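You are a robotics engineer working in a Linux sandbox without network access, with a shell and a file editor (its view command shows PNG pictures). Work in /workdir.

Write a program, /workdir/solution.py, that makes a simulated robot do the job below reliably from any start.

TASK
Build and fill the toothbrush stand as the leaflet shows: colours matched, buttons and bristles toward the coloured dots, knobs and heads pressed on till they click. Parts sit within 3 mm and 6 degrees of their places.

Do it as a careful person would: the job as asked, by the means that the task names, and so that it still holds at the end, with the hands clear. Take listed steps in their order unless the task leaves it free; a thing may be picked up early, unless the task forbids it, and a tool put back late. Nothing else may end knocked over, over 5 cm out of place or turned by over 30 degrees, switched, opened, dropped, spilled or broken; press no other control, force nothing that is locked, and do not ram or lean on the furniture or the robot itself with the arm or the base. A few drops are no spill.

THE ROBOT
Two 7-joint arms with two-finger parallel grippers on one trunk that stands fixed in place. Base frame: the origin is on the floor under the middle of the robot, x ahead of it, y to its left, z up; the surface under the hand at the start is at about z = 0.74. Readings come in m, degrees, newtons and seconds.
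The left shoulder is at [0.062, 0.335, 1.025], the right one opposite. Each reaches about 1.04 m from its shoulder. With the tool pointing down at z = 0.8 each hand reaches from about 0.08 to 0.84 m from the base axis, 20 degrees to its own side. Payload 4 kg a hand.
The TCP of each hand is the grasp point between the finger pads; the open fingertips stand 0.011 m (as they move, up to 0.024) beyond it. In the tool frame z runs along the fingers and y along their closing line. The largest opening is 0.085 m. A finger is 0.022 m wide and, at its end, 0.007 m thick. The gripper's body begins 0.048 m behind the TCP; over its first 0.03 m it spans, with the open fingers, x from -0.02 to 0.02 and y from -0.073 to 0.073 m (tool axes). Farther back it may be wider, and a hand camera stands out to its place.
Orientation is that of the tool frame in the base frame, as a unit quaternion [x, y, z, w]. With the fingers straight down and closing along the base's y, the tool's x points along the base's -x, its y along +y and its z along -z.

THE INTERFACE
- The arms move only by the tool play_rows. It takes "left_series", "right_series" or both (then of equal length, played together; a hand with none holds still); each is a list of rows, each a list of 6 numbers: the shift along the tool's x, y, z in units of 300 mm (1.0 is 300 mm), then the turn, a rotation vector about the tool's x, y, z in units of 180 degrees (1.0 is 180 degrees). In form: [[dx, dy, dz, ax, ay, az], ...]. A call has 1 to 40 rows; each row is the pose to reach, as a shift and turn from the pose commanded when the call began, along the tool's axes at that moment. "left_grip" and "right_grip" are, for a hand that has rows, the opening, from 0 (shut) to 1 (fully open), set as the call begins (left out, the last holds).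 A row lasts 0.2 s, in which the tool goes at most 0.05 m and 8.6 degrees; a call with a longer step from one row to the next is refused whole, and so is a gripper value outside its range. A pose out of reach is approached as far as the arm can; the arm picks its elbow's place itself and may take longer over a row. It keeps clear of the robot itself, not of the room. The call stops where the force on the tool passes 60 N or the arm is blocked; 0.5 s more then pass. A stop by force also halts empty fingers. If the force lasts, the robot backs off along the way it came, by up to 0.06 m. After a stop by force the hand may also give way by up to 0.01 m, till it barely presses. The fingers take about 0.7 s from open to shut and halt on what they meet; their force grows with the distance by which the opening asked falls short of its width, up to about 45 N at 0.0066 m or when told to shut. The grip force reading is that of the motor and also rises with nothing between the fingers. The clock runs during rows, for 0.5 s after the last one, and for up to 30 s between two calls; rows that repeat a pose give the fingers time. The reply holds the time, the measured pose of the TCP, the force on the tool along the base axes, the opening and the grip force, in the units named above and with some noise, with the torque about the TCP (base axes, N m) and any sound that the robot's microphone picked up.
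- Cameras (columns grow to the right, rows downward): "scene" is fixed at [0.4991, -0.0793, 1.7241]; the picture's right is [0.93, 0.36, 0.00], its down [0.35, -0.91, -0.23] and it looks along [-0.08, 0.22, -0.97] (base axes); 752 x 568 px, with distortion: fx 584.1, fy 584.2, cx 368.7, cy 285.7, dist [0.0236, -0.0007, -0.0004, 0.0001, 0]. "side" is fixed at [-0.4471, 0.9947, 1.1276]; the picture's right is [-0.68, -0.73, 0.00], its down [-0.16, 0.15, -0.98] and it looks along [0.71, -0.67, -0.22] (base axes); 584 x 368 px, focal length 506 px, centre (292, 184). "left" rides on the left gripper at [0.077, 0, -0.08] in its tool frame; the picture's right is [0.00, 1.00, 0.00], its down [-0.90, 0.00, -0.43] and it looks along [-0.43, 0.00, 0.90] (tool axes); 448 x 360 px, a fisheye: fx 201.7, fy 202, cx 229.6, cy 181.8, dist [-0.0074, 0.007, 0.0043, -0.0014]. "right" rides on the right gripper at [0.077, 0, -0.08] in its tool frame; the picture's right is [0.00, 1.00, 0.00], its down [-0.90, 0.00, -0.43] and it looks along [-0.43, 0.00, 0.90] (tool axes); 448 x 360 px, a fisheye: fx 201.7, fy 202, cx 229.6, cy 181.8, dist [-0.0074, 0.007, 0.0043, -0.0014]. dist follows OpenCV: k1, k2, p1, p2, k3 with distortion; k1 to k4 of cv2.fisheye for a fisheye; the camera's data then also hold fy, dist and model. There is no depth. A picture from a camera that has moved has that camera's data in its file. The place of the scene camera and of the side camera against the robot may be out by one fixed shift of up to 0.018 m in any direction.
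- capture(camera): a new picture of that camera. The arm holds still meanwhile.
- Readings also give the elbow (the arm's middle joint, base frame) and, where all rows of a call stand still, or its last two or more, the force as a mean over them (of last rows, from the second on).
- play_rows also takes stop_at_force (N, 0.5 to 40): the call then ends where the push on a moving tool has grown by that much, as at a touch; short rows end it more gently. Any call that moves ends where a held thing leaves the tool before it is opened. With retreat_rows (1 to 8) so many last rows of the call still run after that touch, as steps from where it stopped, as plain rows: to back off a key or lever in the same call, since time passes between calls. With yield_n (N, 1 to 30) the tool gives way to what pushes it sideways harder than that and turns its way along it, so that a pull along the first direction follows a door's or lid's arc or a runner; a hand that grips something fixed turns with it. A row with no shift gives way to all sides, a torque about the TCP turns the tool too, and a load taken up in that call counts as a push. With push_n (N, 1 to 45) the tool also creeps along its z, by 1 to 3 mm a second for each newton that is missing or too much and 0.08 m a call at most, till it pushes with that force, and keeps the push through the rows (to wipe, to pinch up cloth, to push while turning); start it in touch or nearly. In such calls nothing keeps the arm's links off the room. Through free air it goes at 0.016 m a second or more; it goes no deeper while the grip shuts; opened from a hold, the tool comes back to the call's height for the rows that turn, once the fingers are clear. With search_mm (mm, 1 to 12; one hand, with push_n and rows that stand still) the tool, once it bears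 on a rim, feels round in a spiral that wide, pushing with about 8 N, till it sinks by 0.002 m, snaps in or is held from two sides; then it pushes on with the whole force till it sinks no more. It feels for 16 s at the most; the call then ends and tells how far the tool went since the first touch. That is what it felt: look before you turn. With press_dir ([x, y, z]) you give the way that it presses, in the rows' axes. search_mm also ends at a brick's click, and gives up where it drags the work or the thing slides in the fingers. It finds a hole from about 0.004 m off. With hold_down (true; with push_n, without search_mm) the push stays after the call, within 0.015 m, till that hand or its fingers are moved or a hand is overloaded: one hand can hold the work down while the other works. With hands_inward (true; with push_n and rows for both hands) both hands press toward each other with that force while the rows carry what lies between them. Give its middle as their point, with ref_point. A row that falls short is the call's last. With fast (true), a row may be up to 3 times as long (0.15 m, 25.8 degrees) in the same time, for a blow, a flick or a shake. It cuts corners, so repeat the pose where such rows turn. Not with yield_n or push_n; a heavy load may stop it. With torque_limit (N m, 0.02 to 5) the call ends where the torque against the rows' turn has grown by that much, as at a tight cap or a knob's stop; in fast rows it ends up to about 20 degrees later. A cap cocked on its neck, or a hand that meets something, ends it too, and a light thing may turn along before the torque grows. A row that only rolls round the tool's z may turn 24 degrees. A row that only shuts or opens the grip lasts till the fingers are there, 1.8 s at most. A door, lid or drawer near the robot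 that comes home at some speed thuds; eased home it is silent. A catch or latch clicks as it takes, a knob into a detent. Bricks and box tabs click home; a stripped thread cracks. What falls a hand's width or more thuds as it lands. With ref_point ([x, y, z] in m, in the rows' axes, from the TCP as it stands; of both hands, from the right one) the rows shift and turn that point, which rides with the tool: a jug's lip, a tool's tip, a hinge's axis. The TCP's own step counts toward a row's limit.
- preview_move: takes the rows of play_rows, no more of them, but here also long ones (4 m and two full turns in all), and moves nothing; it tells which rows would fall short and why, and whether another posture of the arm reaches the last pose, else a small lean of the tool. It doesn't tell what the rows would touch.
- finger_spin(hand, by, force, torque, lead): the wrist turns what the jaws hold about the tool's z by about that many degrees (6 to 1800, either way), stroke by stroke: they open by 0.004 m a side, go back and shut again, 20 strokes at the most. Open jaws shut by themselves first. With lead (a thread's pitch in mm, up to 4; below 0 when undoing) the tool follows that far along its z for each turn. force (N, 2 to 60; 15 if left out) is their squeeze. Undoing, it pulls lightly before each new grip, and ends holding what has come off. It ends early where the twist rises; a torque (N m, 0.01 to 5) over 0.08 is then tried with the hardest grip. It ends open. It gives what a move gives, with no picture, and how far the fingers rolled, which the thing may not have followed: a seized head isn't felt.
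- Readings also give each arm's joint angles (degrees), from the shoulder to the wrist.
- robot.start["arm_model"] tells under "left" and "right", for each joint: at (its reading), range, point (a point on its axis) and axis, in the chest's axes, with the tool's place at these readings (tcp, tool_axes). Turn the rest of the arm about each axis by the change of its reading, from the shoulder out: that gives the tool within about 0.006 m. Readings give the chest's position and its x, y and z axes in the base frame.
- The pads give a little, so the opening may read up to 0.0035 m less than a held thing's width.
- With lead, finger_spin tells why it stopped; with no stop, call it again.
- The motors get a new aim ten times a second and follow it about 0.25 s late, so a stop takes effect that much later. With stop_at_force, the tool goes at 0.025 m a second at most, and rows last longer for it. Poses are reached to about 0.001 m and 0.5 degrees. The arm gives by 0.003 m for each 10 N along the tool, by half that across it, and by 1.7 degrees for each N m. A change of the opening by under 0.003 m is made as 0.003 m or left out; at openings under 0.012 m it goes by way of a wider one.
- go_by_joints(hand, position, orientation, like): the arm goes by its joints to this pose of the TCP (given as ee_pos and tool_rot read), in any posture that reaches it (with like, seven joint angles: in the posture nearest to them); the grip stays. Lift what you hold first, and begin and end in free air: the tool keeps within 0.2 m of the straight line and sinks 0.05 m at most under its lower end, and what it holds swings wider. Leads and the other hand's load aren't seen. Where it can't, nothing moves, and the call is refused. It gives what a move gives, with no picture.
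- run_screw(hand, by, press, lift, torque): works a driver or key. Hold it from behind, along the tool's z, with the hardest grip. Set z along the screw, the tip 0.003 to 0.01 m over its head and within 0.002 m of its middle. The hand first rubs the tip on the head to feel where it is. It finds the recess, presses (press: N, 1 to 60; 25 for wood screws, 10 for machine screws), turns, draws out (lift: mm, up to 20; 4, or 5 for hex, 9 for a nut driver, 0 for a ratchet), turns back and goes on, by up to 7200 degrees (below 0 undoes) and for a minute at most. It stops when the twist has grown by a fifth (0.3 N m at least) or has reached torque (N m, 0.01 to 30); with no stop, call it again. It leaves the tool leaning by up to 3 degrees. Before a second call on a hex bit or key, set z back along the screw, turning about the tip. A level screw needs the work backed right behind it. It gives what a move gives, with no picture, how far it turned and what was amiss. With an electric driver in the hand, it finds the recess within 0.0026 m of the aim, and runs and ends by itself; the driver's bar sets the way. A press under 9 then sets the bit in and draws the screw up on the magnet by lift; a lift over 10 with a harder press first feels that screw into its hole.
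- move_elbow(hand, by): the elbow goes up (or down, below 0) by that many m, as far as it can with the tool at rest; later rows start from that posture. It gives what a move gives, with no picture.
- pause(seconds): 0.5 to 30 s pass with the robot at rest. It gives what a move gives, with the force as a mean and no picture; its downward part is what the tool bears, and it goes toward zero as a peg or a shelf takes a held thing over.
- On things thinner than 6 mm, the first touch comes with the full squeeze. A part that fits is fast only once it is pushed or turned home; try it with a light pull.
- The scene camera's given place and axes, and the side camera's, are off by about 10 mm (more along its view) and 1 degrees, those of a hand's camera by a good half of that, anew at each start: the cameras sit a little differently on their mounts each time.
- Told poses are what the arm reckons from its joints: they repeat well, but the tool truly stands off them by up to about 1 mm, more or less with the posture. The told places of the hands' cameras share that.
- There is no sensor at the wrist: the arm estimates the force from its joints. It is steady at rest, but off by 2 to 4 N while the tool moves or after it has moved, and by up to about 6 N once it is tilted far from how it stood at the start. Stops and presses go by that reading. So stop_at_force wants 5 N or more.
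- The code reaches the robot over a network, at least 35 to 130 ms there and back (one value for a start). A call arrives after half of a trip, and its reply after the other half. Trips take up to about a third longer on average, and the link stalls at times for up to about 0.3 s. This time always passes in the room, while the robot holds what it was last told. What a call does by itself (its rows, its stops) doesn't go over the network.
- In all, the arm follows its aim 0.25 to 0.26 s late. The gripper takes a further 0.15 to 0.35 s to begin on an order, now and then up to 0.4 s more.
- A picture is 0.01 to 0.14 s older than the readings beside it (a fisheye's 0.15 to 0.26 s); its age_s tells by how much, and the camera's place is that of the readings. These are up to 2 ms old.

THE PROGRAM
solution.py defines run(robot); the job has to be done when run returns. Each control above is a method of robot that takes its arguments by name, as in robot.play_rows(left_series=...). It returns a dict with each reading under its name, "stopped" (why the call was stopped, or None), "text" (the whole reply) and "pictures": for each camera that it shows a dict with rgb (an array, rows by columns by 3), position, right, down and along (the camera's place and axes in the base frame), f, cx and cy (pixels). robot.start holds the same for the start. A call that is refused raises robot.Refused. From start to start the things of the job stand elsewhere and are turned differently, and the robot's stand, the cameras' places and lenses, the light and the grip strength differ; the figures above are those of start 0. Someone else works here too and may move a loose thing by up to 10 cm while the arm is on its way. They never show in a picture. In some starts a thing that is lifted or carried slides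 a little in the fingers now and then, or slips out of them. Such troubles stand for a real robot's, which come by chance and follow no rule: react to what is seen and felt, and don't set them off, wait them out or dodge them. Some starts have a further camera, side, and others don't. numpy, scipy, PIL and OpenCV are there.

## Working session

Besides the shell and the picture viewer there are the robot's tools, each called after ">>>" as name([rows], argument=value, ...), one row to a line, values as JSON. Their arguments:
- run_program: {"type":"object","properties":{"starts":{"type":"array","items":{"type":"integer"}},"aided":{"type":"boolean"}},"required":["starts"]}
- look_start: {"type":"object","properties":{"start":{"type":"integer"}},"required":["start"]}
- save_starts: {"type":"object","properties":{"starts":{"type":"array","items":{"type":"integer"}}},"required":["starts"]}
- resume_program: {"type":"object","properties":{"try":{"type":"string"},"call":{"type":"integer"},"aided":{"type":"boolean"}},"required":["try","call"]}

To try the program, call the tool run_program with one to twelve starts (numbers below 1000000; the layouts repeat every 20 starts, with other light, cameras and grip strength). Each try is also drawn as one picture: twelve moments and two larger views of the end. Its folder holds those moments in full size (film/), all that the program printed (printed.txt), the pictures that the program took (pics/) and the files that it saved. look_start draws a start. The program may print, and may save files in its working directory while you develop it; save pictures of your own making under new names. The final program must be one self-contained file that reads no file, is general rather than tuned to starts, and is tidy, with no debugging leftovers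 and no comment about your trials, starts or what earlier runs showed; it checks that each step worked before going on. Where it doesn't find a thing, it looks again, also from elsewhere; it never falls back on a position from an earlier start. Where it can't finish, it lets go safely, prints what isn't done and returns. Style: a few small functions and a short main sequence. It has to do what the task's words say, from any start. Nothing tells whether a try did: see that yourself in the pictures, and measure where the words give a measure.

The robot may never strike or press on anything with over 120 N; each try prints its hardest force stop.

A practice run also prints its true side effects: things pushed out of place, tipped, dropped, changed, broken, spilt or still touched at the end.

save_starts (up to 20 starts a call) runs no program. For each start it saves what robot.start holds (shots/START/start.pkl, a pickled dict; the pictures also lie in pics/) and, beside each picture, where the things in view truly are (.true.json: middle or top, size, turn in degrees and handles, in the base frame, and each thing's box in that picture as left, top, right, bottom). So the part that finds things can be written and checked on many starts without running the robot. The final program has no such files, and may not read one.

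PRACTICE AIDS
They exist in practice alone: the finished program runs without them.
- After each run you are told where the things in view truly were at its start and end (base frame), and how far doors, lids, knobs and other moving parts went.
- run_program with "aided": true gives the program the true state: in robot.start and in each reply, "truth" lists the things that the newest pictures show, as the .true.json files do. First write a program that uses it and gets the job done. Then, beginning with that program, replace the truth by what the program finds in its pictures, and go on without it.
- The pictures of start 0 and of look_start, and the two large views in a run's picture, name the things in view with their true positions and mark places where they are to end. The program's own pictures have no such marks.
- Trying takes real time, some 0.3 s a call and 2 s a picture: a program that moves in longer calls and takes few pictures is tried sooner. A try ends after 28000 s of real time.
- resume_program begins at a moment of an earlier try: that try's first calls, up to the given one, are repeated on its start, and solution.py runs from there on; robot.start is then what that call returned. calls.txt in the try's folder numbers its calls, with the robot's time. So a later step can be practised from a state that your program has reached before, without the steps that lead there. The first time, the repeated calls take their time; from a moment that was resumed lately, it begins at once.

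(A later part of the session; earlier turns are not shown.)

>>> run_program(starts=[0,1,2,3,4,5,6,7,8,9], aided=true)

```text
start 0: the program ran to its end; ended at 91 s after 60 calls; force stops 0; side effects: none; picture: runs/014_start0/film.png
truly, at the start (base frame, m): square post middle [0.405, -0.059, 0.796], turned -90.0 degrees; square post middle [0.405, -0.121, 0.796], turned -90.0 degrees; brush rail middle [0.301, 0.118, 0.745], turned -85.0 degrees; blue drip cup middle [0.549, 0.169, 0.751], turned 57.0 degrees; blue toothbrush handle middle [0.5, 0.413, 0.824], turned -78.0 degrees; green drip cup middle [0.572, 0.322, 0.751], turned -92.0 degrees; green toothbrush handle middle [0.5, 0.529, 0.824], turned -115.0 degrees; red drip cup middle [0.274, 0.52, 0.751], turned -83.0 degrees; red toothbrush handle middle [0.5, 0.355, 0.824], turned -60.0 degrees; purple drip cup middle [0.354, 0.447, 0.751], turned 120.0 degrees; purple toothbrush handle middle [0.5, 0.471, 0.824], turned -98.0 degrees; rinsing beaker middle [0.289, 0.356, 0.776], turned 15.0 degrees; mint toothpaste middle [0.564, 0.04, 0.795], turned -20.0 degrees; sand timer middle [0.289, -0.158, 0.78], turned 139.0 degrees; post knob middle [0.567, -0.126, 0.75], turned -75.0 degrees; post knob middle [0.293, -0.093, 0.75], turned 110.0 degrees
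truly, at the end (base frame, m): square post middle [0.405, -0.059, 0.796], turned -90.0 degrees; square post middle [0.405, -0.121, 0.796], turned -90.0 degrees; brush rail middle [0.301, 0.118, 0.745], turned -85.0 degrees; blue drip cup middle [0.549, 0.169, 0.751], turned 57.0 degrees; blue toothbrush handle middle [0.5, 0.413, 0.824], turned -78.0 degrees; green drip cup middle [0.572, 0.322, 0.751], turned -92.0 degrees; green toothbrush handle middle [0.5, 0.529, 0.824], turned -115.0 degrees; red drip cup middle [0.274, 0.52, 0.751], turned -83.0 degrees; red toothbrush handle middle [0.5, 0.355, 0.824], turned -60.0 degrees; purple drip cup middle [0.354, 0.447, 0.751], turned 120.0 degrees; purple toothbrush handle middle [0.5, 0.471, 0.824], turned -98.0 degrees; rinsing beaker middle [0.289, 0.356, 0.776], turned 15.0 degrees; mint toothpaste middle [0.564, 0.04, 0.795], turned -20.0 degrees; sand timer middle [0.289, -0.158, 0.78], turned 139.0 degrees; post knob middle [0.567, -0.126, 0.75], turned -75.0 degrees; post knob middle [0.293, -0.093, 0.75], turned 110.0 degrees

cap 1 survey
27 l go p=[0.3806 0.2706 1.0804] e=[0.6 0.6 0.4] F=[-0.8, 1.4, 0.4] w=0.0853 g=0.1 q3,4,7=[-13.3  97.5 148.8] 
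cap 2 survey
31 l go p=[0.5204 0.0509 1.0807] e=[0.4 0.9 0.7] F=[0.5, 1.0, -0.3] w=0.0853 g=0.0 q3,4,7=[-22.6  67.4 136.9] 
cap 3 survey
35 l go p=[0.4277 0.1495 0.9597] e=[-0.3 -0.5 -0.3] F=[0.6, 1.8, -0.4] w=0.0853 g=0.1 q3,4,7=[-24.6 100.1 144.1] 
cap 4 calib
38 l go p=[0.4779 0.1496 0.8502] e=[-0.1 -0.4  0.2] F=[0.5, 1.1, 0.8] w=0.0853 g=0.1 q3,4,7=[-19.3 100.7 143.1] 
cap 5 calib
42 l go p=[0.4483 0.19   0.8601] e=[0.3 0.  0.1] F=[0.6, 0.8, 0.7] w=0.0853 g=0.0 q3,4,7=[ -0.8 108.6  90.1] 
cap 6 calib
45 l go p=[0.4079 0.1799 0.8602] e=[-0.1 -0.1  0.2] F=[0.7, 0.5, -0.6] w=0.0853 g=0.0 q3,4,7=[ 14.  115.1  35.7] 
cap 7 calib
50 l go p=[0.4377 0.1493 0.8604] e=[-0.3 -0.7  0.4] F=[-0.4, 1.6, 0.6] w=0.0853 g=0.1 q3,4,7=[  8.9 127.3  85.9] 
cap 8 calib
53 l go p=[0.4371 0.1502 1.0804] e=[-0.9  0.3  0.4] F=[-1.9, 1.0, 0.5] w=0.0853 g=0.0 q3,4,7=[ -5.7 103.1 122.1] 
56 l go p=[0.4    0.4203 1.1002] e=[0.  0.3 0.2] F=[0.4, 0.5, 2.1] w=0.0853 g=0.1 q3,4,7=[ 20.2  91.5 127.3] 
57 r go p=[ 0.4219 -0.5549  1.0802] e=[ 1.9 25.1  0.2] F=[-10.8, 51.7, -1.8] w=0.0853 g=0.0 q3,4,7=[  9.1  85.5 120.8] 
cap 9 survey
60 r go p=[ 0.58   -0.386   1.0832] e=[ 0.  -6.   3.2] F=[-0.3, -0.2, -2.1] w=0.0853 g=0.2 q3,4,7=[ -5.   69.4 135.7] 
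cap 10 survey
63 r go p=[ 0.379  -0.2747  1.0856] e=[-1.  -4.7  5.6] F=[-0.8, 0.0, -0.5] w=0.0853 g=0.0 q3,4,7=[-14.5  97.2 150.7] 
cap 11 survey
66 r go p=[ 0.5189 -0.0539  1.0872] e=[-1.1 -3.9  7.2] F=[0.0, -1.4, 0.9] w=0.0853 g=0.0 q3,4,7=[-22.   67.6 138.2] 
cap 12 survey
70 r go p=[0.4276 0.1482 0.9698] e=[-0.4 -1.8  9.8] F=[-0.5, -1.1, 0.5] w=0.0853 g=0.0 q3,4,7=[-23.   54.9 118.5] 
cap 13 calib
72 r go p=[0.4777 0.15   0.8585] e=[-0.3  0.   8.5] F=[0.4, 1.9, -1.8] w=0.0853 g=0.2 q3,4,7=[-22.   55.6 121.4] 
cap 14 calib
76 r go p=[0.4468 0.1097 0.8669] e=[-1.2 -0.3  6.9] F=[1.9, -0.1, 0.7] w=0.0853 g=0.1 q3,4,7=[-5.3 70.4 58.9] 
cap 15 calib
79 r go p=[0.4075 0.1186 0.8655] e=[-0.5 -1.4  5.5] F=[0.3, -0.1, -1.4] w=0.0853 g=0.0 q3,4,7=[ 8.8 75.7  3. ] 
cap 16 calib
84 r go p=[0.4362 0.1499 0.8651] e=[-1.8 -0.1  5.1] F=[-0.8, -0.2, -2.8] w=0.0853 g=0.0 q3,4,7=[-4.4 79.1 85.7] 
cap 17 calib
87 r go p=[0.4381 0.1477 1.0842] e=[ 0.4 -2.3  4.2] F=[0.4, 0.8, 0.5] w=0.0853 g=0.2 q3,4,7=[ -9.1  55.2 101.9] 
91 r go p=[ 0.3998 -0.4218  1.1001] e=[-0.2 -1.8  0.1] F=[1.5, 0.2, -1.4] w=0.0853 g=0.0 q3,4,7=[ 20.   91.2 128.2]

start 1: the program ran to its end; ended at 85 s after 60 calls; force stops 0; side effects: none; picture: runs/014_start1/film.png
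truly, at the start (base frame, m): square post middle [0.455, -0.259, 0.796], turned -90.0 degrees; square post middle [0.455, -0.321, 0.796], turned -90.0 degrees; brush rail middle [0.317, -0.118, 0.745], turned -78.0 degrees; blue drip cup middle [0.427, 0.289, 0.751], turned -17.0 degrees; blue toothbrush handle middle [0.55, 0.213, 0.824], turned -78.0 degrees; green drip cup middle [0.332, 0.108, 0.751], turned -94.0 degrees; green toothbrush handle middle [0.55, 0.329, 0.824], turned -115.0 degrees; red drip cup middle [0.709, 0.215, 0.751], turned -106.0 degrees; red toothbrush handle middle [0.55, 0.155, 0.824], turned -60.0 degrees; purple drip cup middle [0.28, 0.263, 0.751], turned 3.0 degrees; purple toothbrush handle middle [0.55, 0.271, 0.824], turned -98.0 degrees; rinsing beaker middle [0.645, 0.026, 0.776], turned 64.0 degrees; mint toothpaste middle [0.433, -0.381, 0.795], turned -49.0 degrees; sand timer middle [0.64, -0.15, 0.78], turned -82.0 degrees; post knob middle [0.525, -0.45, 0.75], turned -173.0 degrees; post knob middle [0.283, -0.317, 0.75], turned 129.0 degrees
truly, at the end (base frame, m): square post middle [0.455, -0.259, 0.796], turned -90.0 degrees; square post middle [0.455, -0.321, 0.796], turned -90.0 degrees; brush rail middle [0.317, -0.118, 0.745], turned -78.0 degrees; blue drip cup middle [0.427, 0.289, 0.751], turned -17.0 degrees; blue toothbrush handle middle [0.55, 0.213, 0.824], turned -78.0 degrees; green drip cup middle [0.332, 0.108, 0.751], turned -94.0 degrees; green toothbrush handle middle [0.55, 0.329, 0.824], turned -115.0 degrees; red drip cup middle [0.709, 0.215, 0.751], turned -106.0 degrees; red toothbrush handle middle [0.55, 0.155, 0.824], turned -60.0 degrees; purple drip cup middle [0.28, 0.263,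 0.751], turned 3.0 degrees; purple toothbrush handle middle [0.55, 0.271, 0.824], turned -98.0 degrees; rinsing beaker middle [0.645, 0.026, 0.776], turned 64.0 degrees; mint toothpaste middle [0.433, -0.381, 0.795], turned -49.0 degrees; sand timer middle [0.64, -0.15, 0.78], turned -82.0 degrees; post knob middle [0.525, -0.45, 0.75], turned -173.0 degrees; post knob middle [0.283, -0.317, 0.75], turned 129.0 degrees
804] e=[0.6 0.5 0.4] F=[-0.8, 2.2, -1.2] w=0.0852 g=0.0 q3,4,7=[-12.9  97.4 149. ] 
cap 2 survey
20 l go p=[0.5192 0.05   1.0806] e=[-0.8  0.   0.6] F=[0.7, 0.9, -2.3] w=0.0852 g=0.0 q3,4,7=[-22.4  68.  136.8] 
cap 3 survey
23 l go p=[ 0.477  -0.0501  0.9608] e=[-1.  -0.1  0.8] F=[-1.0, -1.1, -1.8] w=0.0852 g=0.1 q3,4,7=[-23.4  66.8 127.2] 
cap 4 calib
26 l go p=[ 0.5276 -0.0508  0.8504] e=[-0.4 -0.8  0.4] F=[-1.0, 0.8, -2.6] w=0.0852 g=0.0 q3,4,7=[-20.4  65.8 130. ] 
cap 5 calib
30 l go p=[ 0.4972 -0.0101  0.8603] e=[-0.8 -0.1  0.3] F=[1.6, -0.4, -2.5] w=0.0852 g=0.1 q3,4,7=[-4.9 78.7 69.5] 
cap 6 calib
34 l go p=[ 0.4573 -0.0203  0.8598] e=[-0.7 -0.3 -0.2] F=[0.5, 1.1, -1.7] w=0.0852 g=0.1 q3,4,7=[11.2 84.6 15.5] 
cap 7 calib
40 l go p=[ 0.4882 -0.0501  0.8595] e=[ 0.2 -0.1 -0.5] F=[-1.3, 0.7, -2.1] w=0.0852 g=0.0 q3,4,7=[-3.9 91.9 90. ] 
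cap 8 calib
43 l go p=[ 0.4871 -0.05    1.0805] e=[-0.9  0.   0.5] F=[0.8, -0.6, -3.6] w=0.0852 g=0.1 q3,4,7=[ -9.7  70.  108.8] 
46 l go p=[0.4003 0.4209 1.0992] e=[ 0.3  0.9 -0.8] F=[-1.7, -0.7, -1.7] w=0.0852 g=0.1 q3,4,7=[ 15.2  91.4 126.9] 
48 r go p=[ 0.4193 -0.5807  1.0799] e=[-0.7 -0.7 -0.1] F=[-0.4, -0.9, -1.4] w=0.0852 g=0.1 q3,4,7=[  9.7  79.5 128.1] 
cap 9 survey
52 r go p=[ 0.5797 -0.381   1.0806] e=[-0.3 -1.   0.6] F=[0.2, 1.1, 0.5] w=0.0852 g=0.0 q3,4,7=[ -5.3  71.1 134. ] 
cap 10 survey
56 r go p=[ 0.3802 -0.2692  1.0803] e=[0.2 0.8 0.3] F=[0.0, -1.3, -0.4] w=0.0852 g=0.0 q3,4,7=[-15.   97.5 148.5] 
cap 11 survey
60 r go p=[ 0.5209 -0.0504  1.0803] e=[ 0.9 -0.4  0.3] F=[1.1, -1.1, 1.8] w=0.0852 g=0.0 q3,4,7=[-21.9  67.5 136.9] 
cap 12 survey
63 r go p=[ 0.4785 -0.0513  0.9607] e=[ 0.5 -1.3  0.7] F=[0.0, -1.5, 0.1] w=0.0852 g=0.0 q3,4,7=[-23.5  81.2 135.4] 
cap 13 calib
65 r go p=[ 0.5282 -0.0499  0.8499] e=[ 0.2  0.1 -0.1] F=[-0.6, -1.0, 0.1] w=0.0852 g=0.2 q3,4,7=[-20.4  80.6 136.4] 
cap 14 calib
70 r go p=[ 0.4981 -0.0895  0.8596] e=[ 0.1  0.5 -0.4] F=[-0.2, -0.3, 2.3] w=0.0852 g=0.0 q3,4,7=[-2.5 91.3 80.1] 
cap 15 calib
74 r go p=[ 0.4588 -0.0796  0.86  ] e=[0.8 0.4 0. ] F=[0.7, -0.5, -0.6] w=0.0852 g=0.0 q3,4,7=[14.2 97.8 27.2] 
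cap 16 calib
79 r go p=[ 0.4881 -0.0495  0.8598] e=[ 0.1  0.5 -0.2] F=[0.4, -1.3, 0.0] w=0.0852 g=0.2 q3,4,7=[  0.4 107.7  91.7] 
cap 17 calib
82 r go p=[ 0.4885 -0.0497  1.0794] e=[ 0.5  0.2 -0.6] F=[0.7, -0.7, 0.5] w=0.0852 g=0.1 q3,4,7=[ -7.5  85.7 115.5] 
85 r go p=[ 0.3992 -0.4204  1.0997] e=[-0.8 -0.4 -0.3] F=[-2.2, -0.2, 0.2] w=0.0852 g=0.2 q3,4,7=[ 17.1  91.4 126.6]

start 2: the program ran to its end; ended at 83 s after 60 calls; force stops 0; side effects: none; picture: runs/014_start2/film.png
truly, at the start (base frame, m): square post middle [0.405, -0.159, 0.796], turned -90.0 degrees; square post middle [0.405, -0.221, 0.796], turned -90.0 degrees; brush rail middle [0.261, 0.049, 0.745], turned -79.0 degrees; blue drip cup middle [0.425, 0.481, 0.751], turned -10.0 degrees; blue toothbrush handle middle [0.5, 0.313, 0.824], turned -78.0 degrees; green drip cup middle [0.42, 0.364, 0.751], turned -179.0 degrees; green toothbrush handle middle [0.5, 0.429, 0.824], turned -115.0 degrees; red drip cup middle [0.231, 0.372, 0.751], turned 56.0 degrees; red toothbrush handle middle [0.5, 0.255, 0.824], turned -60.0 degrees; purple drip cup middle [0.402, 0.263, 0.751], turned 34.0 degrees; purple toothbrush handle middle [0.5, 0.371, 0.824], turned -98.0 degrees; rinsing beaker middle [0.581, 0.296, 0.776], turned 55.0 degrees; mint toothpaste middle [0.581, -0.093, 0.795], turned -81.0 degrees; sand timer middle [0.458, -0.263, 0.78], turned 136.0 degrees; post knob middle [0.276, -0.179, 0.75], turned 24.0 degrees; post knob middle [0.553, -0.003, 0.75], turned 11.0 degrees
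truly, at the end (base frame, m): square post middle [0.405, -0.159, 0.796], turned -90.0 degrees; square post middle [0.405, -0.221, 0.796], turned -90.0 degrees; brush rail middle [0.261, 0.049, 0.745], turned -79.0 degrees; blue drip cup middle [0.425, 0.481, 0.751], turned -10.0 degrees; blue toothbrush handle middle [0.5, 0.313, 0.824], turned -78.0 degrees; green drip cup middle [0.42, 0.364, 0.751], turned -179.0 degrees; green toothbrush handle middle [0.5, 0.429, 0.824], turned -115.0 degrees; red drip cup middle [0.231, 0.372, 0.751], turned 56.0 degrees; red toothbrush handle middle [0.5, 0.255, 0.824], turned -60.0 degrees; purple drip cup middle [0.402, 0.263, 0.751], turned 34.0 degrees; purple toothbrush handle middle [0.5, 0.371, 0.824], turned -98.0 degrees; rinsing beaker middle [0.581, 0.296, 0.776], turned 55.0 degrees; mint toothpaste middle [0.581, -0.093, 0.795], turned -81.0 degrees; sand timer middle [0.458, -0.263, 0.78], turned 136.0 degrees; post knob middle [0.276, -0.179, 0.75], turned 24.0 degrees; post knob middle [0.553, -0.003, 0.75], turned 11.0 degrees
ap 1 survey
19 l go p=[0.3807 0.2701 1.0803] e=[0.7 0.1 0.3] F=[-2.1, -1.4, -1.2] w=0.0851 g=0.0 q3,4,7=[-15.1  97.3 148.9] 
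cap 2 survey
23 l go p=[0.5203 0.0505 1.0802] e=[0.3 0.5 0.2] F=[0.3, 0.2, 1.2] w=0.0851 g=0.1 q3,4,7=[-22.   67.8 137.2] 
cap 3 survey
26 l go p=[0.4281 0.0507 0.9603] e=[0.1 0.7 0.3] F=[-1.0, -0.5, -1.6] w=0.0851 g=0.1 q3,4,7=[-24.5  89.8 131.6] 
cap 4 calib
29 l go p=[0.4779 0.0494 0.8502] e=[-0.1 -0.6  0.2] F=[-0.6, 1.0, -0.6] w=0.0851 g=0.1 q3,4,7=[-20.3  90.4 132.5] 
cap 5 calib
33 l go p=[0.4484 0.0899 0.8595] e=[ 0.4 -0.1 -0.5] F=[-1.7, -1.3, -0.7] w=0.0851 g=0.0 q3,4,7=[ -3.6 100.   76.1] 
cap 6 calib
36 l go p=[0.409  0.0804 0.8599] e=[ 1.   0.4 -0.1] F=[-0.7, 1.3, -1.1] w=0.0851 g=0.0 q3,4,7=[ 12.9 105.8  23.2] 
cap 7 calib
42 l go p=[0.4391 0.0503 0.8598] e=[ 1.1  0.3 -0.2] F=[-0.7, 0.0, -0.4] w=0.0851 g=0.1 q3,4,7=[  2.1 114.3  83.5] 
cap 8 calib
44 l go p=[0.4382 0.0507 1.08  ] e=[0.  0.7 0. ] F=[-1.9, 0.8, -1.0] w=0.0851 g=0.0 q3,4,7=[ -8.7  92.  109.7] 
48 l go p=[0.4004 0.4194 1.0997] e=[ 0.4 -0.6 -0.3] F=[-1.7, 0.2, -1.0] w=0.0851 g=0.1 q3,4,7=[ 19.8  91.4 127.2] 
49 r go p=[ 0.42   -0.5806  1.0801] e=[ 0.  -0.6  0.1] F=[1.0, 1.2, 1.4] w=0.0851 g=0.1 q3,4,7=[  9.5  79.1 127.8] 
cap 9 survey
52 r go p=[ 0.5801 -0.3789  1.0799] e=[ 0.1  1.1 -0.1] F=[-0.2, 0.7, 0.7] w=0.0851 g=0.2 q3,4,7=[ -5.5  70.9 133.7] 
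cap 10 survey
55 r go p=[ 0.38   -0.2703  1.0795] e=[ 0.  -0.3 -0.5] F=[0.2, -0.7, 2.0] w=0.0851 g=0.1 q3,4,7=[-15.1  98.  148.8] 
cap 11 survey
59 r go p=[ 0.5205 -0.051   1.0796] e=[ 0.5 -1.  -0.4] F=[1.2, -0.6, 0.8] w=0.0851 g=0.0 q3,4,7=[-22.   67.5 137.3] 
cap 12 survey
62 r go p=[0.4278 0.0497 0.9591] e=[-0.2 -0.3 -0.9] F=[0.4, -0.1, 1.6] w=0.0851 g=0.1 q3,4,7=[-24.   75.4 122.9] 
cap 13 calib
64 r go p=[0.478  0.0498 0.8499] e=[ 0.  -0.2 -0.1] F=[-1.6, 0.2, 1.0] w=0.0851 g=0.1 q3,4,7=[-20.9  75.9 125.4] 
cap 14 calib
69 r go p=[0.4488 0.0099 0.8589] e=[ 0.8 -0.1 -1.1] F=[0.3, 0.2, 0.3] w=0.0851 g=0.0 q3,4,7=[-4.6 87.5 66.1] 
cap 15 calib
72 r go p=[0.4085 0.0204 0.859 ] e=[ 0.5  0.4 -1. ] F=[1.4, 0.4, -0.5] w=0.0851 g=0.0 q3,4,7=[11.7 92.6 12.2] 
cap 16 calib
77 r go p=[0.4378 0.0498 0.8597] e=[-0.2 -0.2 -0.3] F=[1.3, -0.7, 0.5] w=0.0851 g=0.0 q3,4,7=[-2.2 98.3 83.5] 
cap 17 calib
80 r go p=[0.438  0.0491 1.0801] e=[ 0.  -0.9  0.1] F=[1.3, 0.8, 0.7] w=0.0851 g=0.0 q3,4,7=[ -7.8  76.7 103.7] 
83 r go p=[ 0.3996 -0.4202  1.0994] e=[-0.4 -0.2 -0.6] F=[-0.5, 1.3, -0.3] w=0.0851 g=0.1 q3,4,7=[ 20.4  91.6 127.3]

start 3: the program ran to its end; ended at 82 s after 60 calls; force stops 0; side effects: none; picture: runs/014_start3/film.png
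truly, at the start (base frame, m): square post middle [0.405, -0.159, 0.796], turned -90.0 degrees; square post middle [0.405, -0.221, 0.796], turned -90.0 degrees; brush rail middle [0.287, 0.044, 0.745], turned -89.0 degrees; blue drip cup middle [0.296, 0.443, 0.751], turned 79.0 degrees; blue toothbrush handle middle [0.5, 0.313, 0.824], turned -78.0 degrees; green drip cup middle [0.546, 0.133, 0.751], turned 154.0 degrees; green toothbrush handle middle [0.5, 0.429, 0.824], turned -115.0 degrees; red drip cup middle [0.404, 0.357, 0.751], turned 127.0 degrees; red toothbrush handle middle [0.5, 0.255, 0.824], turned -60.0 degrees; purple drip cup middle [0.581, 0.377, 0.751], turned 58.0 degrees; purple toothbrush handle middle [0.5, 0.371, 0.824], turned -98.0 degrees; rinsing beaker middle [0.246, 0.249, 0.776], turned -166.0 degrees; mint toothpaste middle [0.594, -0.308, 0.795], turned 125.0 degrees; sand timer middle [0.642, -0.198, 0.78], turned -15.0 degrees; post knob middle [0.418, -0.36, 0.75], turned 111.0 degrees; post knob middle [0.351, -0.285, 0.75], turned -131.0 degrees
truly, at the end (base frame, m): square post middle [0.405, -0.159, 0.796], turned -90.0 degrees; square post middle [0.405, -0.221, 0.796], turned -90.0 degrees; brush rail middle [0.287, 0.044, 0.745], turned -89.0 degrees; blue drip cup middle [0.296, 0.443, 0.751], turned 79.0 degrees; blue toothbrush handle middle [0.5, 0.313, 0.824], turned -78.0 degrees; green drip cup middle [0.546, 0.133, 0.751], turned 154.0 degrees; green toothbrush handle middle [0.5, 0.429, 0.824], turned -115.0 degrees; red drip cup middle [0.404, 0.357, 0.751], turned 127.0 degrees; red toothbrush handle middle [0.5, 0.255, 0.824], turned -60.0 degrees; purple drip cup middle [0.581, 0.377, 0.751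], turned 58.0 degrees; purple toothbrush handle middle [0.5, 0.371, 0.824], turned -98.0 degrees; rinsing beaker middle [0.246, 0.249, 0.776], turned -166.0 degrees; mint toothpaste middle [0.594, -0.308, 0.795], turned 125.0 degrees; sand timer middle [0.642, -0.198, 0.78], turned -15.0 degrees; post knob middle [0.418, -0.36, 0.75], turned 111.0 degrees; post knob middle [0.351, -0.285, 0.75], turned -131.0 degrees
p 1 survey
16 l go p=[0.3806 0.2698 1.0804] e=[ 0.6 -0.2  0.4] F=[1.4, -1.3, 0.4] w=0.0851 g=0.0 q3,4,7=[-15.3  97.3 148.6] 
cap 2 survey
20 l go p=[0.5201 0.0514 1.0809] e=[0.1 1.4 0.9] F=[1.2, -0.2, -0.2] w=0.0851 g=0.2 q3,4,7=[-22.5  67.8 137.2] 
cap 3 survey
23 l go p=[0.4287 0.0493 0.9594] e=[ 0.7 -0.7 -0.6] F=[0.4, -0.6, 1.0] w=0.0851 g=0.0 q3,4,7=[-25.   89.8 131.5] 
cap 4 calib
26 l go p=[0.4788 0.05   0.8496] e=[ 0.8  0.  -0.4] F=[1.1, -0.3, 0.6] w=0.0851 g=0.1 q3,4,7=[-20.6  90.3 132.5] 
cap 5 calib
30 l go p=[0.4482 0.0897 0.86  ] e=[ 0.2 -0.3  0. ] F=[0.7, -0.5, 0.8] w=0.0851 g=0.1 q3,4,7=[ -2.2 100.1  77.2] 
cap 6 calib
33 l go p=[0.4087 0.0795 0.8599] e=[ 0.7 -0.5 -0.1] F=[0.2, -1.4, 0.0] w=0.0851 g=0.0 q3,4,7=[ 12.7 106.1  23. ] 
cap 7 calib
38 l go p=[0.4378 0.0499 0.8599] e=[-0.2 -0.1 -0.1] F=[0.0, 0.5, -0.7] w=0.0851 g=0.1 q3,4,7=[  1.7 114.5  83.2] 
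cap 8 calib
42 l go p=[0.4379 0.0499 1.0798] e=[-0.1 -0.1 -0.2] F=[0.2, -1.5, -0.7] w=0.0851 g=0.0 q3,4,7=[ -9.   92.  109.5] 
45 l go p=[0.4011 0.4186 1.1008] e=[ 1.1 -1.4  0.8] F=[1.2, -0.5, 0.3] w=0.0851 g=0.0 q3,4,7=[ 19.3  91.2 127.2] 
47 r go p=[ 0.4202 -0.5801  1.0799] e=[ 0.2 -0.1 -0.1] F=[-0.7, 0.3, -1.0] w=0.0851 g=0.2 q3,4,7=[  9.5  79.4 127.9] 
cap 9 survey
50 r go p=[ 0.5804 -0.3799  1.08  ] e=[0.4 0.1 0. ] F=[0.0, -1.4, -0.1] w=0.0851 g=0.0 q3,4,7=[ -5.4  70.8 133.7] 
cap 10 survey
53 r go p=[ 0.3791 -0.2695  1.0796] e=[-0.9  0.5 -0.4] F=[0.5, 0.5, 1.0] w=0.0851 g=0.0 q3,4,7=[-15.3  97.8 148.3] 
cap 11 survey
57 r go p=[ 0.52   -0.0508  1.0809] e=[ 0.  -0.8  0.9] F=[-0.9, 0.3, -1.5] w=0.0851 g=0.1 q3,4,7=[-22.3  67.9 137.1] 
cap 12 survey
60 r go p=[0.428  0.0492 0.9601] e=[ 0.  -0.8  0.1] F=[-0.4, 0.2, -0.1] w=0.0851 g=0.0 q3,4,7=[-24.2  75.3 122.9] 
cap 13 calib
63 r go p=[0.4778 0.0505 0.8499] e=[-0.2  0.5 -0.1] F=[0.9, -0.4, -1.2] w=0.0851 g=0.1 q3,4,7=[-21.   75.8 125.1] 
cap 14 calib
67 r go p=[0.4479 0.0099 0.8605] e=[-0.1 -0.1  0.5] F=[0.3, 2.0, -1.3] w=0.0851 g=0.0 q3,4,7=[-3.3 87.6 67.1] 
cap 15 calib
70 r go p=[0.4085 0.0201 0.8604] e=[0.5 0.1 0.4] F=[0.5, 1.1, -0.6] w=0.0851 g=0.1 q3,4,7=[11.7 92.8 12.3] 
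cap 16 calib
75 r go p=[0.4381 0.0505 0.8602] e=[0.1 0.5 0.2] F=[-1.7, -0.4, 0.3] w=0.0851 g=0.0 q3,4,7=[-2.1 98.3 83.8] 
cap 17 calib
79 r go p=[0.438  0.0498 1.0781] e=[-0.  -0.3 -1.9] F=[-2.4, -0.1, -0.5] w=0.0851 g=0.0 q3,4,7=[ -7.6  76.8 103.7] 
82 r go p=[ 0.4002 -0.4199  1.0993] e=[ 0.2  0.1 -0.7] F=[-0.1, 2.8, 0.3] w=0.0851 g=0.0 q3,4,7=[ 20.6  91.8 127.1]

start 4: the program ran to its end; ended at 80 s after 60 calls; force stops 0; side effects: none; picture: runs/014_start4/film.png
truly, at the start (base frame, m): square post middle [0.405, -0.209, 0.796], turned -90.0 degrees; square post middle [0.405, -0.271, 0.796], turned -90.0 degrees; brush rail middle [0.275, -0.075, 0.745], turned 84.0 degrees; blue drip cup middle [0.58, 0.267, 0.751], turned -39.0 degrees; blue toothbrush handle middle [0.5, 0.263, 0.824], turned -78.0 degrees; green drip cup middle [0.408, 0.319, 0.751], turned 22.0 degrees; green toothbrush handle middle [0.5, 0.379, 0.824], turned -115.0 degrees; red drip cup middle [0.269, 0.382, 0.751], turned 128.0 degrees; red toothbrush handle middle [0.5, 0.205, 0.824], turned -60.0 degrees; purple drip cup middle [0.326, 0.281, 0.751], turned -142.0 degrees; purple toothbrush handle middle [0.5, 0.321, 0.824], turned -98.0 degrees; rinsing beaker middle [0.698, 0.284, 0.776], turned -103.0 degrees; mint toothpaste middle [0.393, -0.356, 0.795], turned -32.0 degrees; sand timer middle [0.261, -0.308, 0.78], turned -116.0 degrees; post knob middle [0.541, -0.139, 0.75], turned 144.0 degrees; post knob middle [0.581, -0.353, 0.75], turned -134.0 degrees
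truly, at the end (base frame, m): square post middle [0.405, -0.209, 0.796], turned -90.0 degrees; square post middle [0.405, -0.271, 0.796], turned -90.0 degrees; brush rail middle [0.275, -0.075, 0.745], turned 84.0 degrees; blue drip cup middle [0.58, 0.267, 0.751], turned -39.0 degrees; blue toothbrush handle middle [0.5, 0.263, 0.824], turned -78.0 degrees; green drip cup middle [0.408, 0.319, 0.751], turned 22.0 degrees; green toothbrush handle middle [0.5, 0.379, 0.824], turned -115.0 degrees; red drip cup middle [0.269, 0.382, 0.751], turned 128.0 degrees; red toothbrush handle middle [0.5, 0.205, 0.824], turned -60.0 degrees; purple drip cup middle [0.326, 0.281, 0.751], turned -142.0 degrees; purple toothbrush handle middle [0.5, 0.321, 0.824], turned -98.0 degrees; rinsing beaker middle [0.698, 0.284, 0.776], turned -103.0 degrees; mint toothpaste middle [0.393, -0.356, 0.795], turned -32.0 degrees; sand timer middle [0.261, -0.308, 0.78], turned -116.0 degrees; post knob middle [0.541, -0.139, 0.75], turned 144.0 degrees; post knob middle [0.581, -0.353, 0.75], turned -134.0 degrees
811 0.2701 1.0804] e=[1.1 0.1 0.4] F=[-2.3, 0.1, -0.3] w=0.0851 g=0.1 q3,4,7=[-13.9  97.5 148.5] 
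cap 2 survey
20 l go p=[0.5202 0.0502 1.0814] e=[0.2 0.2 1.4] F=[-1.2, 0.9, 1.0] w=0.0851 g=0.1 q3,4,7=[-23.2  67.7 136.8] 
cap 3 survey
23 l go p=[0.4289 0.0005 0.9608] e=[0.9 0.5 0.8] F=[-0.2, -1.1, -0.6] w=0.0851 g=0.0 q3,4,7=[-23.7  83.2 127.3] 
cap 4 calib
26 l go p=[ 0.4782 -0.0005  0.8496] e=[ 0.2 -0.5 -0.4] F=[-1.3, -0.4, 1.3] w=0.0851 g=0.1 q3,4,7=[-21.4  83.7 128.1] 
cap 5 calib
29 l go p=[0.4486 0.0394 0.8604] e=[ 0.6 -0.6  0.4] F=[-0.9, -0.6, 0.2] w=0.0851 g=0.1 q3,4,7=[-3.4 94.4 71. ] 
cap 6 calib
32 l go p=[0.4082 0.0296 0.8604] e=[ 0.2 -0.4  0.4] F=[0.1, 0.3, 0.0] w=0.0851 g=0.0 q3,4,7=[13.2 99.7 17.6] 
cap 7 calib
38 l go p=[ 0.4381 -0.      0.8601] e=[0.1 0.  0.1] F=[-0.3, -0.2, 1.1] w=0.0851 g=0.1 q3,4,7=[ -1.5 106.5  82.8] 
cap 8 calib
41 l go p=[0.438  0.0001 1.079 ] e=[-0.   0.1 -1. ] F=[-0.3, 0.6, 0.8] w=0.0851 g=0.1 q3,4,7=[ -9.   84.7 105.8] 
45 l go p=[0.4003 0.4196 1.1001] e=[ 0.3 -0.4  0.1] F=[-0.2, -0.7, 0.4] w=0.0851 g=0.0 q3,4,7=[ 19.5  91.3 127.3] 
46 r go p=[ 0.4204 -0.5806  1.0804] e=[ 0.4 -0.6  0.4] F=[-1.7, 1.2, -0.9] w=0.0851 g=0.2 q3,4,7=[  9.7  79.  127.8] 
cap 9 survey
50 r go p=[ 0.5799 -0.3796  1.0799] e=[-0.1  0.4 -0.1] F=[-2.1, 0.3, 0.1] w=0.0851 g=0.1 q3,4,7=[ -5.3  71.  133.7] 
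cap 10 survey
53 r go p=[ 0.38   -0.2697  1.0794] e=[ 0.   0.3 -0.6] F=[0.2, 0.0, -0.4] w=0.0851 g=0.1 q3,4,7=[-15.   97.7 148.6] 
cap 11 survey
56 r go p=[ 0.5205 -0.0495  1.0793] e=[ 0.5  0.5 -0.7] F=[0.0, -0.6, -0.5] w=0.0851 g=0.1 q3,4,7=[-21.9  67.6 137. ] 
cap 12 survey
58 r go p=[0.4279 0.0005 0.9595] e=[-0.1  0.5 -0.5] F=[-1.0, -0.7, 0.2] w=0.0851 g=0.0 q3,4,7=[-24.5  83.4 126.9] 
cap 13 calib
61 r go p=[ 0.4785 -0.0002  0.8498] e=[ 0.5 -0.2 -0.2] F=[-0.6, 0.6, -0.2] w=0.0851 g=0.2 q3,4,7=[-20.6  83.8 128.9] 
cap 14 calib
64 r go p=[ 0.4478 -0.0401  0.86  ] e=[-0.2 -0.1  0. ] F=[-0.1, 1.8, -1.7] w=0.0851 g=0.0 q3,4,7=[-4.  94.3 70.9] 
cap 15 calib
68 r go p=[ 0.4077 -0.0299  0.8599] e=[-0.3  0.1 -0.1] F=[-0.6, -0.2, -0.3] w=0.0851 g=0.0 q3,4,7=[ 12.5 100.   17.7] 
cap 16 calib
73 r go p=[ 0.4384 -0.0005  0.8597] e=[ 0.4 -0.5 -0.3] F=[-1.2, 0.3, -1.8] w=0.0851 g=0.0 q3,4,7=[  0.1 106.7  83.6] 
cap 17 calib
77 r go p=[0.4375 0.0008 1.0786] e=[-0.6  0.9 -1.4] F=[-0.8, 0.2, -0.1] w=0.0851 g=0.0 q3,4,7=[ -9.   84.7 105.6] 
80 r go p=[ 0.3997 -0.4189  1.1004] e=[-0.3  1.1  0.4] F=[-0.9, 0.1, -2.0] w=0.0851 g=0.1 q3,4,7=[ 19.5  91.4 127.2]

start 5: the program ran to its end; ended at 95 s after 60 calls; force stops 0; side effects: none; picture: runs/014_start5/film.png
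truly, at the start (base frame, m): square post middle [0.405, -0.259, 0.796], turned -90.0 degrees; square post middle [0.405, -0.321, 0.796], turned -90.0 degrees; brush rail middle [0.292, -0.009, 0.745], turned -84.0 degrees; blue drip cup middle [0.262, 0.18, 0.751], turned -125.0 degrees; blue toothbrush handle middle [0.5, 0.213, 0.824], turned -78.0 degrees; green drip cup middle [0.593, 0.265, 0.751], turned -147.0 degrees; green toothbrush handle middle [0.5, 0.329, 0.824], turned -115.0 degrees; red drip cup middle [0.33, 0.256, 0.751], turned 80.0 degrees; red toothbrush handle middle [0.5, 0.155, 0.824], turned -60.0 degrees; purple drip cup middle [0.53, 0.423, 0.751], turned -177.0 degrees; purple toothbrush handle middle [0.5, 0.271, 0.824], turned -98.0 degrees; rinsing beaker middle [0.366, 0.372, 0.776], turned -70.0 degrees; mint toothpaste middle [0.601, -0.426, 0.795], turned -60.0 degrees; sand timer middle [0.338, -0.361, 0.78], turned -82.0 degrees; post knob middle [0.56, -0.251, 0.75], turned -64.0 degrees; post knob middle [0.26, -0.278, 0.75], turned -74.0 degrees
truly, at the end (base frame, m): square post middle [0.405, -0.259, 0.796], turned -90.0 degrees; square post middle [0.405, -0.321, 0.796], turned -90.0 degrees; brush rail middle [0.292, -0.009, 0.745], turned -84.0 degrees; blue drip cup middle [0.262, 0.18, 0.751], turned -125.0 degrees; blue toothbrush handle middle [0.5, 0.213, 0.824], turned -78.0 degrees; green drip cup middle [0.593, 0.265, 0.751], turned -147.0 degrees; green toothbrush handle middle [0.5, 0.329, 0.824], turned -115.0 degrees; red drip cup middle [0.33, 0.256, 0.751], turned 80.0 degrees; red toothbrush handle middle [0.5, 0.155, 0.824], turned -60.0 degrees; purple drip cup middle [0.53, 0.423, 0.751],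 turned -177.0 degrees; purple toothbrush handle middle [0.5, 0.271, 0.824], turned -98.0 degrees; rinsing beaker middle [0.366, 0.372, 0.776], turned -70.0 degrees; mint toothpaste middle [0.601, -0.426, 0.795], turned -60.0 degrees; sand timer middle [0.338, -0.361, 0.78], turned -82.0 degrees; post knob middle [0.56, -0.251, 0.75], turned -64.0 degrees; post knob middle [0.26, -0.278, 0.75], turned -74.0 degrees
01] e=[0.8 0.3 0.1] F=[-0.8, 1.4, -0.9] w=0.0852 g=0.0 q3,4,7=[-13.7  97.5 148.9] 
cap 2 survey
32 l go p=[0.5194 0.0508 1.0806] e=[-0.6  0.8  0.6] F=[-1.7, -0.9, -1.2] w=0.0852 g=0.0 q3,4,7=[-23.2  67.7 136.8] 
cap 3 survey
34 l go p=[ 0.4269 -0.0499  0.9596] e=[-1.1  0.1 -0.4] F=[-0.4, -0.9, -1.3] w=0.0852 g=0.0 q3,4,7=[-23.2  75.7 123.1] 
cap 4 calib
37 l go p=[ 0.4764 -0.0494  0.8498] e=[-1.6  0.6 -0.2] F=[-0.9, -1.2, -1.1] w=0.0852 g=0.2 q3,4,7=[-21.5  76.4 124.9] 
cap 5 calib
42 l go p=[ 0.4477 -0.0107  0.8591] e=[-0.3 -0.7 -0.9] F=[-1.0, 0.8, -2.2] w=0.0852 g=0.0 q3,4,7=[-3.7 87.5 67. ] 
cap 6 calib
45 l go p=[ 0.4071 -0.0201  0.8597] e=[-0.9 -0.1 -0.3] F=[-0.5, -0.8, -1.2] w=0.0852 g=0.1 q3,4,7=[11.3 92.9 12.2] 
cap 7 calib
51 l go p=[ 0.4362 -0.0499  0.8599] e=[-1.8  0.1 -0.1] F=[-0.8, -1.8, -0.8] w=0.0852 g=0.0 q3,4,7=[-2.4 98.3 83.8] 
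cap 8 calib
54 l go p=[ 0.4366 -0.0499  1.0793] e=[-1.1  0.1 -0.7] F=[-0.2, -2.6, -0.9] w=0.0852 g=0.1 q3,4,7=[ -7.6  76.7 103.6] 
57 l go p=[0.3998 0.4192 1.1   ] e=[-0.2 -0.8  0. ] F=[-1.9, -1.1, -1.0] w=0.0852 g=0.0 q3,4,7=[ 20.5  91.7 126.8] 
59 r go p=[ 0.4197 -0.581   1.0788] e=[-0.3 -1.  -1.2] F=[0.4, 1.3, -0.7] w=0.0852 g=0.1 q3,4,7=[  9.2  79.6 127.7] 
cap 9 survey
62 r go p=[ 0.5803 -0.3794  1.0801] e=[0.3 0.6 0.1] F=[0.6, 0.5, 0.8] w=0.0852 g=0.0 q3,4,7=[ -5.6  70.8 133.5] 
cap 10 survey
66 r go p=[ 0.38   -0.2696  1.0804] e=[0.  0.4 0.4] F=[1.8, 0.8, -0.8] w=0.0852 g=0.2 q3,4,7=[-15.4  97.4 148.5] 
cap 11 survey
70 r go p=[ 0.5207 -0.0505  1.0805] e=[ 0.7 -0.5  0.5] F=[-0.4, 0.6, -0.5] w=0.0852 g=0.0 q3,4,7=[-22.1  67.6 137. ] 
cap 12 survey
73 r go p=[ 0.4291 -0.0495  0.9608] e=[1.1 0.5 0.8] F=[-0.2, -0.3, -0.6] w=0.0852 g=0.0 q3,4,7=[-24.8  89.7 132.1] 
cap 13 calib
76 r go p=[ 0.4781 -0.0499  0.8498] e=[ 0.1  0.1 -0.2] F=[1.0, 0.7, -0.7] w=0.0852 g=0.1 q3,4,7=[-20.5  90.4 133. ] 
cap 14 calib
80 r go p=[ 0.4488 -0.0902  0.8601] e=[ 0.8 -0.2  0.1] F=[1.0, 1.9, -2.8] w=0.0852 g=0.1 q3,4,7=[ -1.9 100.2  77.2] 
cap 15 calib
83 r go p=[ 0.4086 -0.08    0.8608] e=[0.6 0.  0.8] F=[-0.3, 2.1, -1.8] w=0.0852 g=0.0 q3,4,7=[ 13.  105.9  22.7] 
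cap 16 calib
89 r go p=[ 0.4386 -0.0498  0.8603] e=[0.6 0.2 0.3] F=[1.1, 1.7, -1.4] w=0.0852 g=0.1 q3,4,7=[  1.3 114.   84.2] 
cap 17 calib
92 r go p=[ 0.4377 -0.0498  1.0803] e=[-0.4  0.2  0.3] F=[0.9, 2.7, -2.1] w=0.0852 g=0.0 q3,4,7=[ -9.3  91.5 110. ] 
94 r go p=[ 0.3999 -0.4207  1.1006] e=[-0.1 -0.7  0.6] F=[0.2, 0.0, -1.1] w=0.0852 g=0.0 q3,4,7=[ 19.5  91.4 127.4]

start 6: the program ran to its end; ended at 90 s after 60 calls; force stops 0; side effects: none; picture: runs/014_start6/film.png
truly, at the start (base frame, m): square post middle [0.405, -0.209, 0.796], turned -90.0 degrees; square post middle [0.405, -0.271, 0.796], turned -90.0 degrees; brush rail middle [0.261, 0.069, 0.745], turned -97.0 degrees; blue drip cup middle [0.273, 0.438, 0.751], turned 162.0 degrees; blue toothbrush handle middle [0.5, 0.263, 0.824], turned -78.0 degrees; green drip cup middle [0.642, 0.367, 0.751], turned -62.0 degrees; green toothbrush handle middle [0.5, 0.379, 0.824], turned -115.0 degrees; red drip cup middle [0.567, 0.102, 0.751], turned -148.0 degrees; red toothbrush handle middle [0.5, 0.205, 0.824], turned -60.0 degrees; purple drip cup middle [0.569, 0.222, 0.751], turned -54.0 degrees; purple toothbrush handle middle [0.5, 0.321, 0.824], turned -98.0 degrees; rinsing beaker middle [0.346, 0.346, 0.776], turned -77.0 degrees; mint toothpaste middle [0.26, -0.44, 0.795], turned -45.0 degrees; sand timer middle [0.284, -0.26, 0.78], turned -96.0 degrees; post knob middle [0.35, -0.293, 0.75], turned 108.0 degrees; post knob middle [0.581, -0.281, 0.75], turned -140.0 degrees
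truly, at the end (base frame, m): square post middle [0.405, -0.209, 0.796], turned -90.0 degrees; square post middle [0.405, -0.271, 0.796], turned -90.0 degrees; brush rail middle [0.261, 0.069, 0.745], turned -97.0 degrees; blue drip cup middle [0.273, 0.438, 0.751], turned 162.0 degrees; blue toothbrush handle middle [0.5, 0.263, 0.824], turned -78.0 degrees; green drip cup middle [0.642, 0.367, 0.751], turned -62.0 degrees; green toothbrush handle middle [0.5, 0.379, 0.824], turned -115.0 degrees; red drip cup middle [0.567, 0.102, 0.751], turned -148.0 degrees; red toothbrush handle middle [0.5, 0.205, 0.824], turned -60.0 degrees; purple drip cup middle [0.569, 0.222, 0.751], turned -54.0 degrees; purple toothbrush handle middle [0.5, 0.321, 0.824], turned -98.0 degrees; rinsing beaker middle [0.346, 0.346, 0.776], turned -77.0 degrees; mint toothpaste middle [0.26, -0.44, 0.795], turned -45.0 degrees; sand timer middle [0.284, -0.26, 0.78], turned -96.0 degrees; post knob middle [0.35, -0.293, 0.75], turned 108.0 degrees; post knob middle [0.581, -0.281, 0.75], turned -140.0 degrees
rvey
26 l go p=[0.3805 0.2701 1.0802] e=[0.5 0.1 0.2] F=[-0.8, -0.4, 0.3] w=0.0853 g=0.1 q3,4,7=[-14.3  97.6 148.8] 
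cap 2 survey
30 l go p=[0.52   0.0506 1.0808] e=[0.  0.6 0.8] F=[-1.2, -0.6, 0.1] w=0.0853 g=0.1 q3,4,7=[-23.6  67.7 136.6] 
cap 3 survey
33 l go p=[ 0.4285 -0.0004  0.9594] e=[ 0.5 -0.4 -0.6] F=[-0.2, 0.9, 0.4] w=0.0853 g=0.1 q3,4,7=[-23.9  83.1 127. ] 
cap 4 calib
36 l go p=[0.479  0.0003 0.8499] e=[ 1.   0.3 -0.1] F=[-0.6, -0.7, 0.9] w=0.0853 g=0.1 q3,4,7=[-21.6  83.5 128. ] 
cap 5 calib
39 l go p=[0.4482 0.0399 0.8598] e=[ 0.2 -0.1 -0.2] F=[0.2, -0.9, 0.8] w=0.0853 g=0.2 q3,4,7=[-3.7 94.7 71. ] 
cap 6 calib
43 l go p=[0.4077 0.0303 0.8605] e=[-0.3  0.3  0.5] F=[0.8, 0.4, -0.8] w=0.0853 g=0.0 q3,4,7=[ 12.8 100.2  17.9] 
cap 7 calib
48 l go p=[0.4382 0.0005 0.8599] e=[ 0.2  0.5 -0.1] F=[-0.3, 0.8, 0.6] w=0.0853 g=0.1 q3,4,7=[ -0.4 106.8  83. ] 
cap 8 calib
51 l go p=[0.4383 0.0006 1.0806] e=[0.3 0.5 0.6] F=[-0.7, 0.2, 1.0] w=0.0853 g=0.1 q3,4,7=[ -9.6  84.6 105.8] 
54 l go p=[0.3999 0.4209 1.1002] e=[-0.1  0.9  0.2] F=[-0.3, -1.6, -0.5] w=0.0853 g=0.2 q3,4,7=[ 22.   91.5 127.5] 
56 r go p=[ 0.42   -0.5796  1.0797] e=[ 0.   0.4 -0.3] F=[-0.4, 0.7, -0.7] w=0.0853 g=0.0 q3,4,7=[ 10.3  79.6 127.9] 
cap 9 survey
60 r go p=[ 0.5798 -0.3813  1.0807] e=[-0.2 -1.3  0.7] F=[-0.1, -0.5, -1.2] w=0.0853 g=0.0 q3,4,7=[ -4.6  70.5 134. ] 
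cap 10 survey
63 r go p=[ 0.3788 -0.2704  1.0801] e=[-1.2 -0.4  0.1] F=[0.7, 0.5, -0.2] w=0.0853 g=0.0 q3,4,7=[-14.5  98.1 148.6] 
cap 11 survey
66 r go p=[ 0.5201 -0.0502  1.0804] e=[ 0.1 -0.2  0.4] F=[-0.9, -1.2, -0.9] w=0.0853 g=0.1 q3,4,7=[-23.7  67.5 136.6] 
cap 12 survey
70 r go p=[0.429  0.0002 0.9603] e=[1.  0.2 0.3] F=[-0.5, -0.7, -0.4] w=0.0853 g=0.0 q3,4,7=[-24.2  83.1 127.2] 
cap 13 calib
72 r go p=[0.4789 0.0002 0.8506] e=[0.9 0.2 0.6] F=[-0.5, -0.1, 0.0] w=0.0853 g=0.0 q3,4,7=[-21.9  83.6 128.1] 
cap 14 calib
76 r go p=[ 0.4485 -0.0398  0.86  ] e=[0.5 0.2 0. ] F=[-0.3, 0.5, -0.3] w=0.0853 g=0.1 q3,4,7=[-4.  94.4 70.6] 
cap 15 calib
80 r go p=[ 0.408  -0.0304  0.8601] e=[ 0.  -0.4  0.1] F=[0.0, 0.0, -1.1] w=0.0853 g=0.0 q3,4,7=[ 12.3 100.   17.8] 
cap 16 calib
85 r go p=[0.4384 0.0004 0.8604] e=[0.4 0.4 0.4] F=[-1.0, -0.7, -0.8] w=0.0853 g=0.1 q3,4,7=[ -0.2 106.6  83.5] 
cap 17 calib
88 r go p=[0.4381 0.0001 1.08  ] e=[0. 0. 0.] F=[-0.6, 0.5, -1.0] w=0.0853 g=0.0 q3,4,7=[ -9.3  84.6 105.7] 
90 r go p=[ 0.3998 -0.4208  1.1004] e=[-0.2 -0.8  0.4] F=[-0.4, 0.6, -0.2] w=0.0853 g=0.0 q3,4,7=[ 19.4  91.5 127.4]

start 7: the program ran to its end; ended at 85 s after 60 calls; force stops 0; side effects: none; picture: runs/014_start7/film.png
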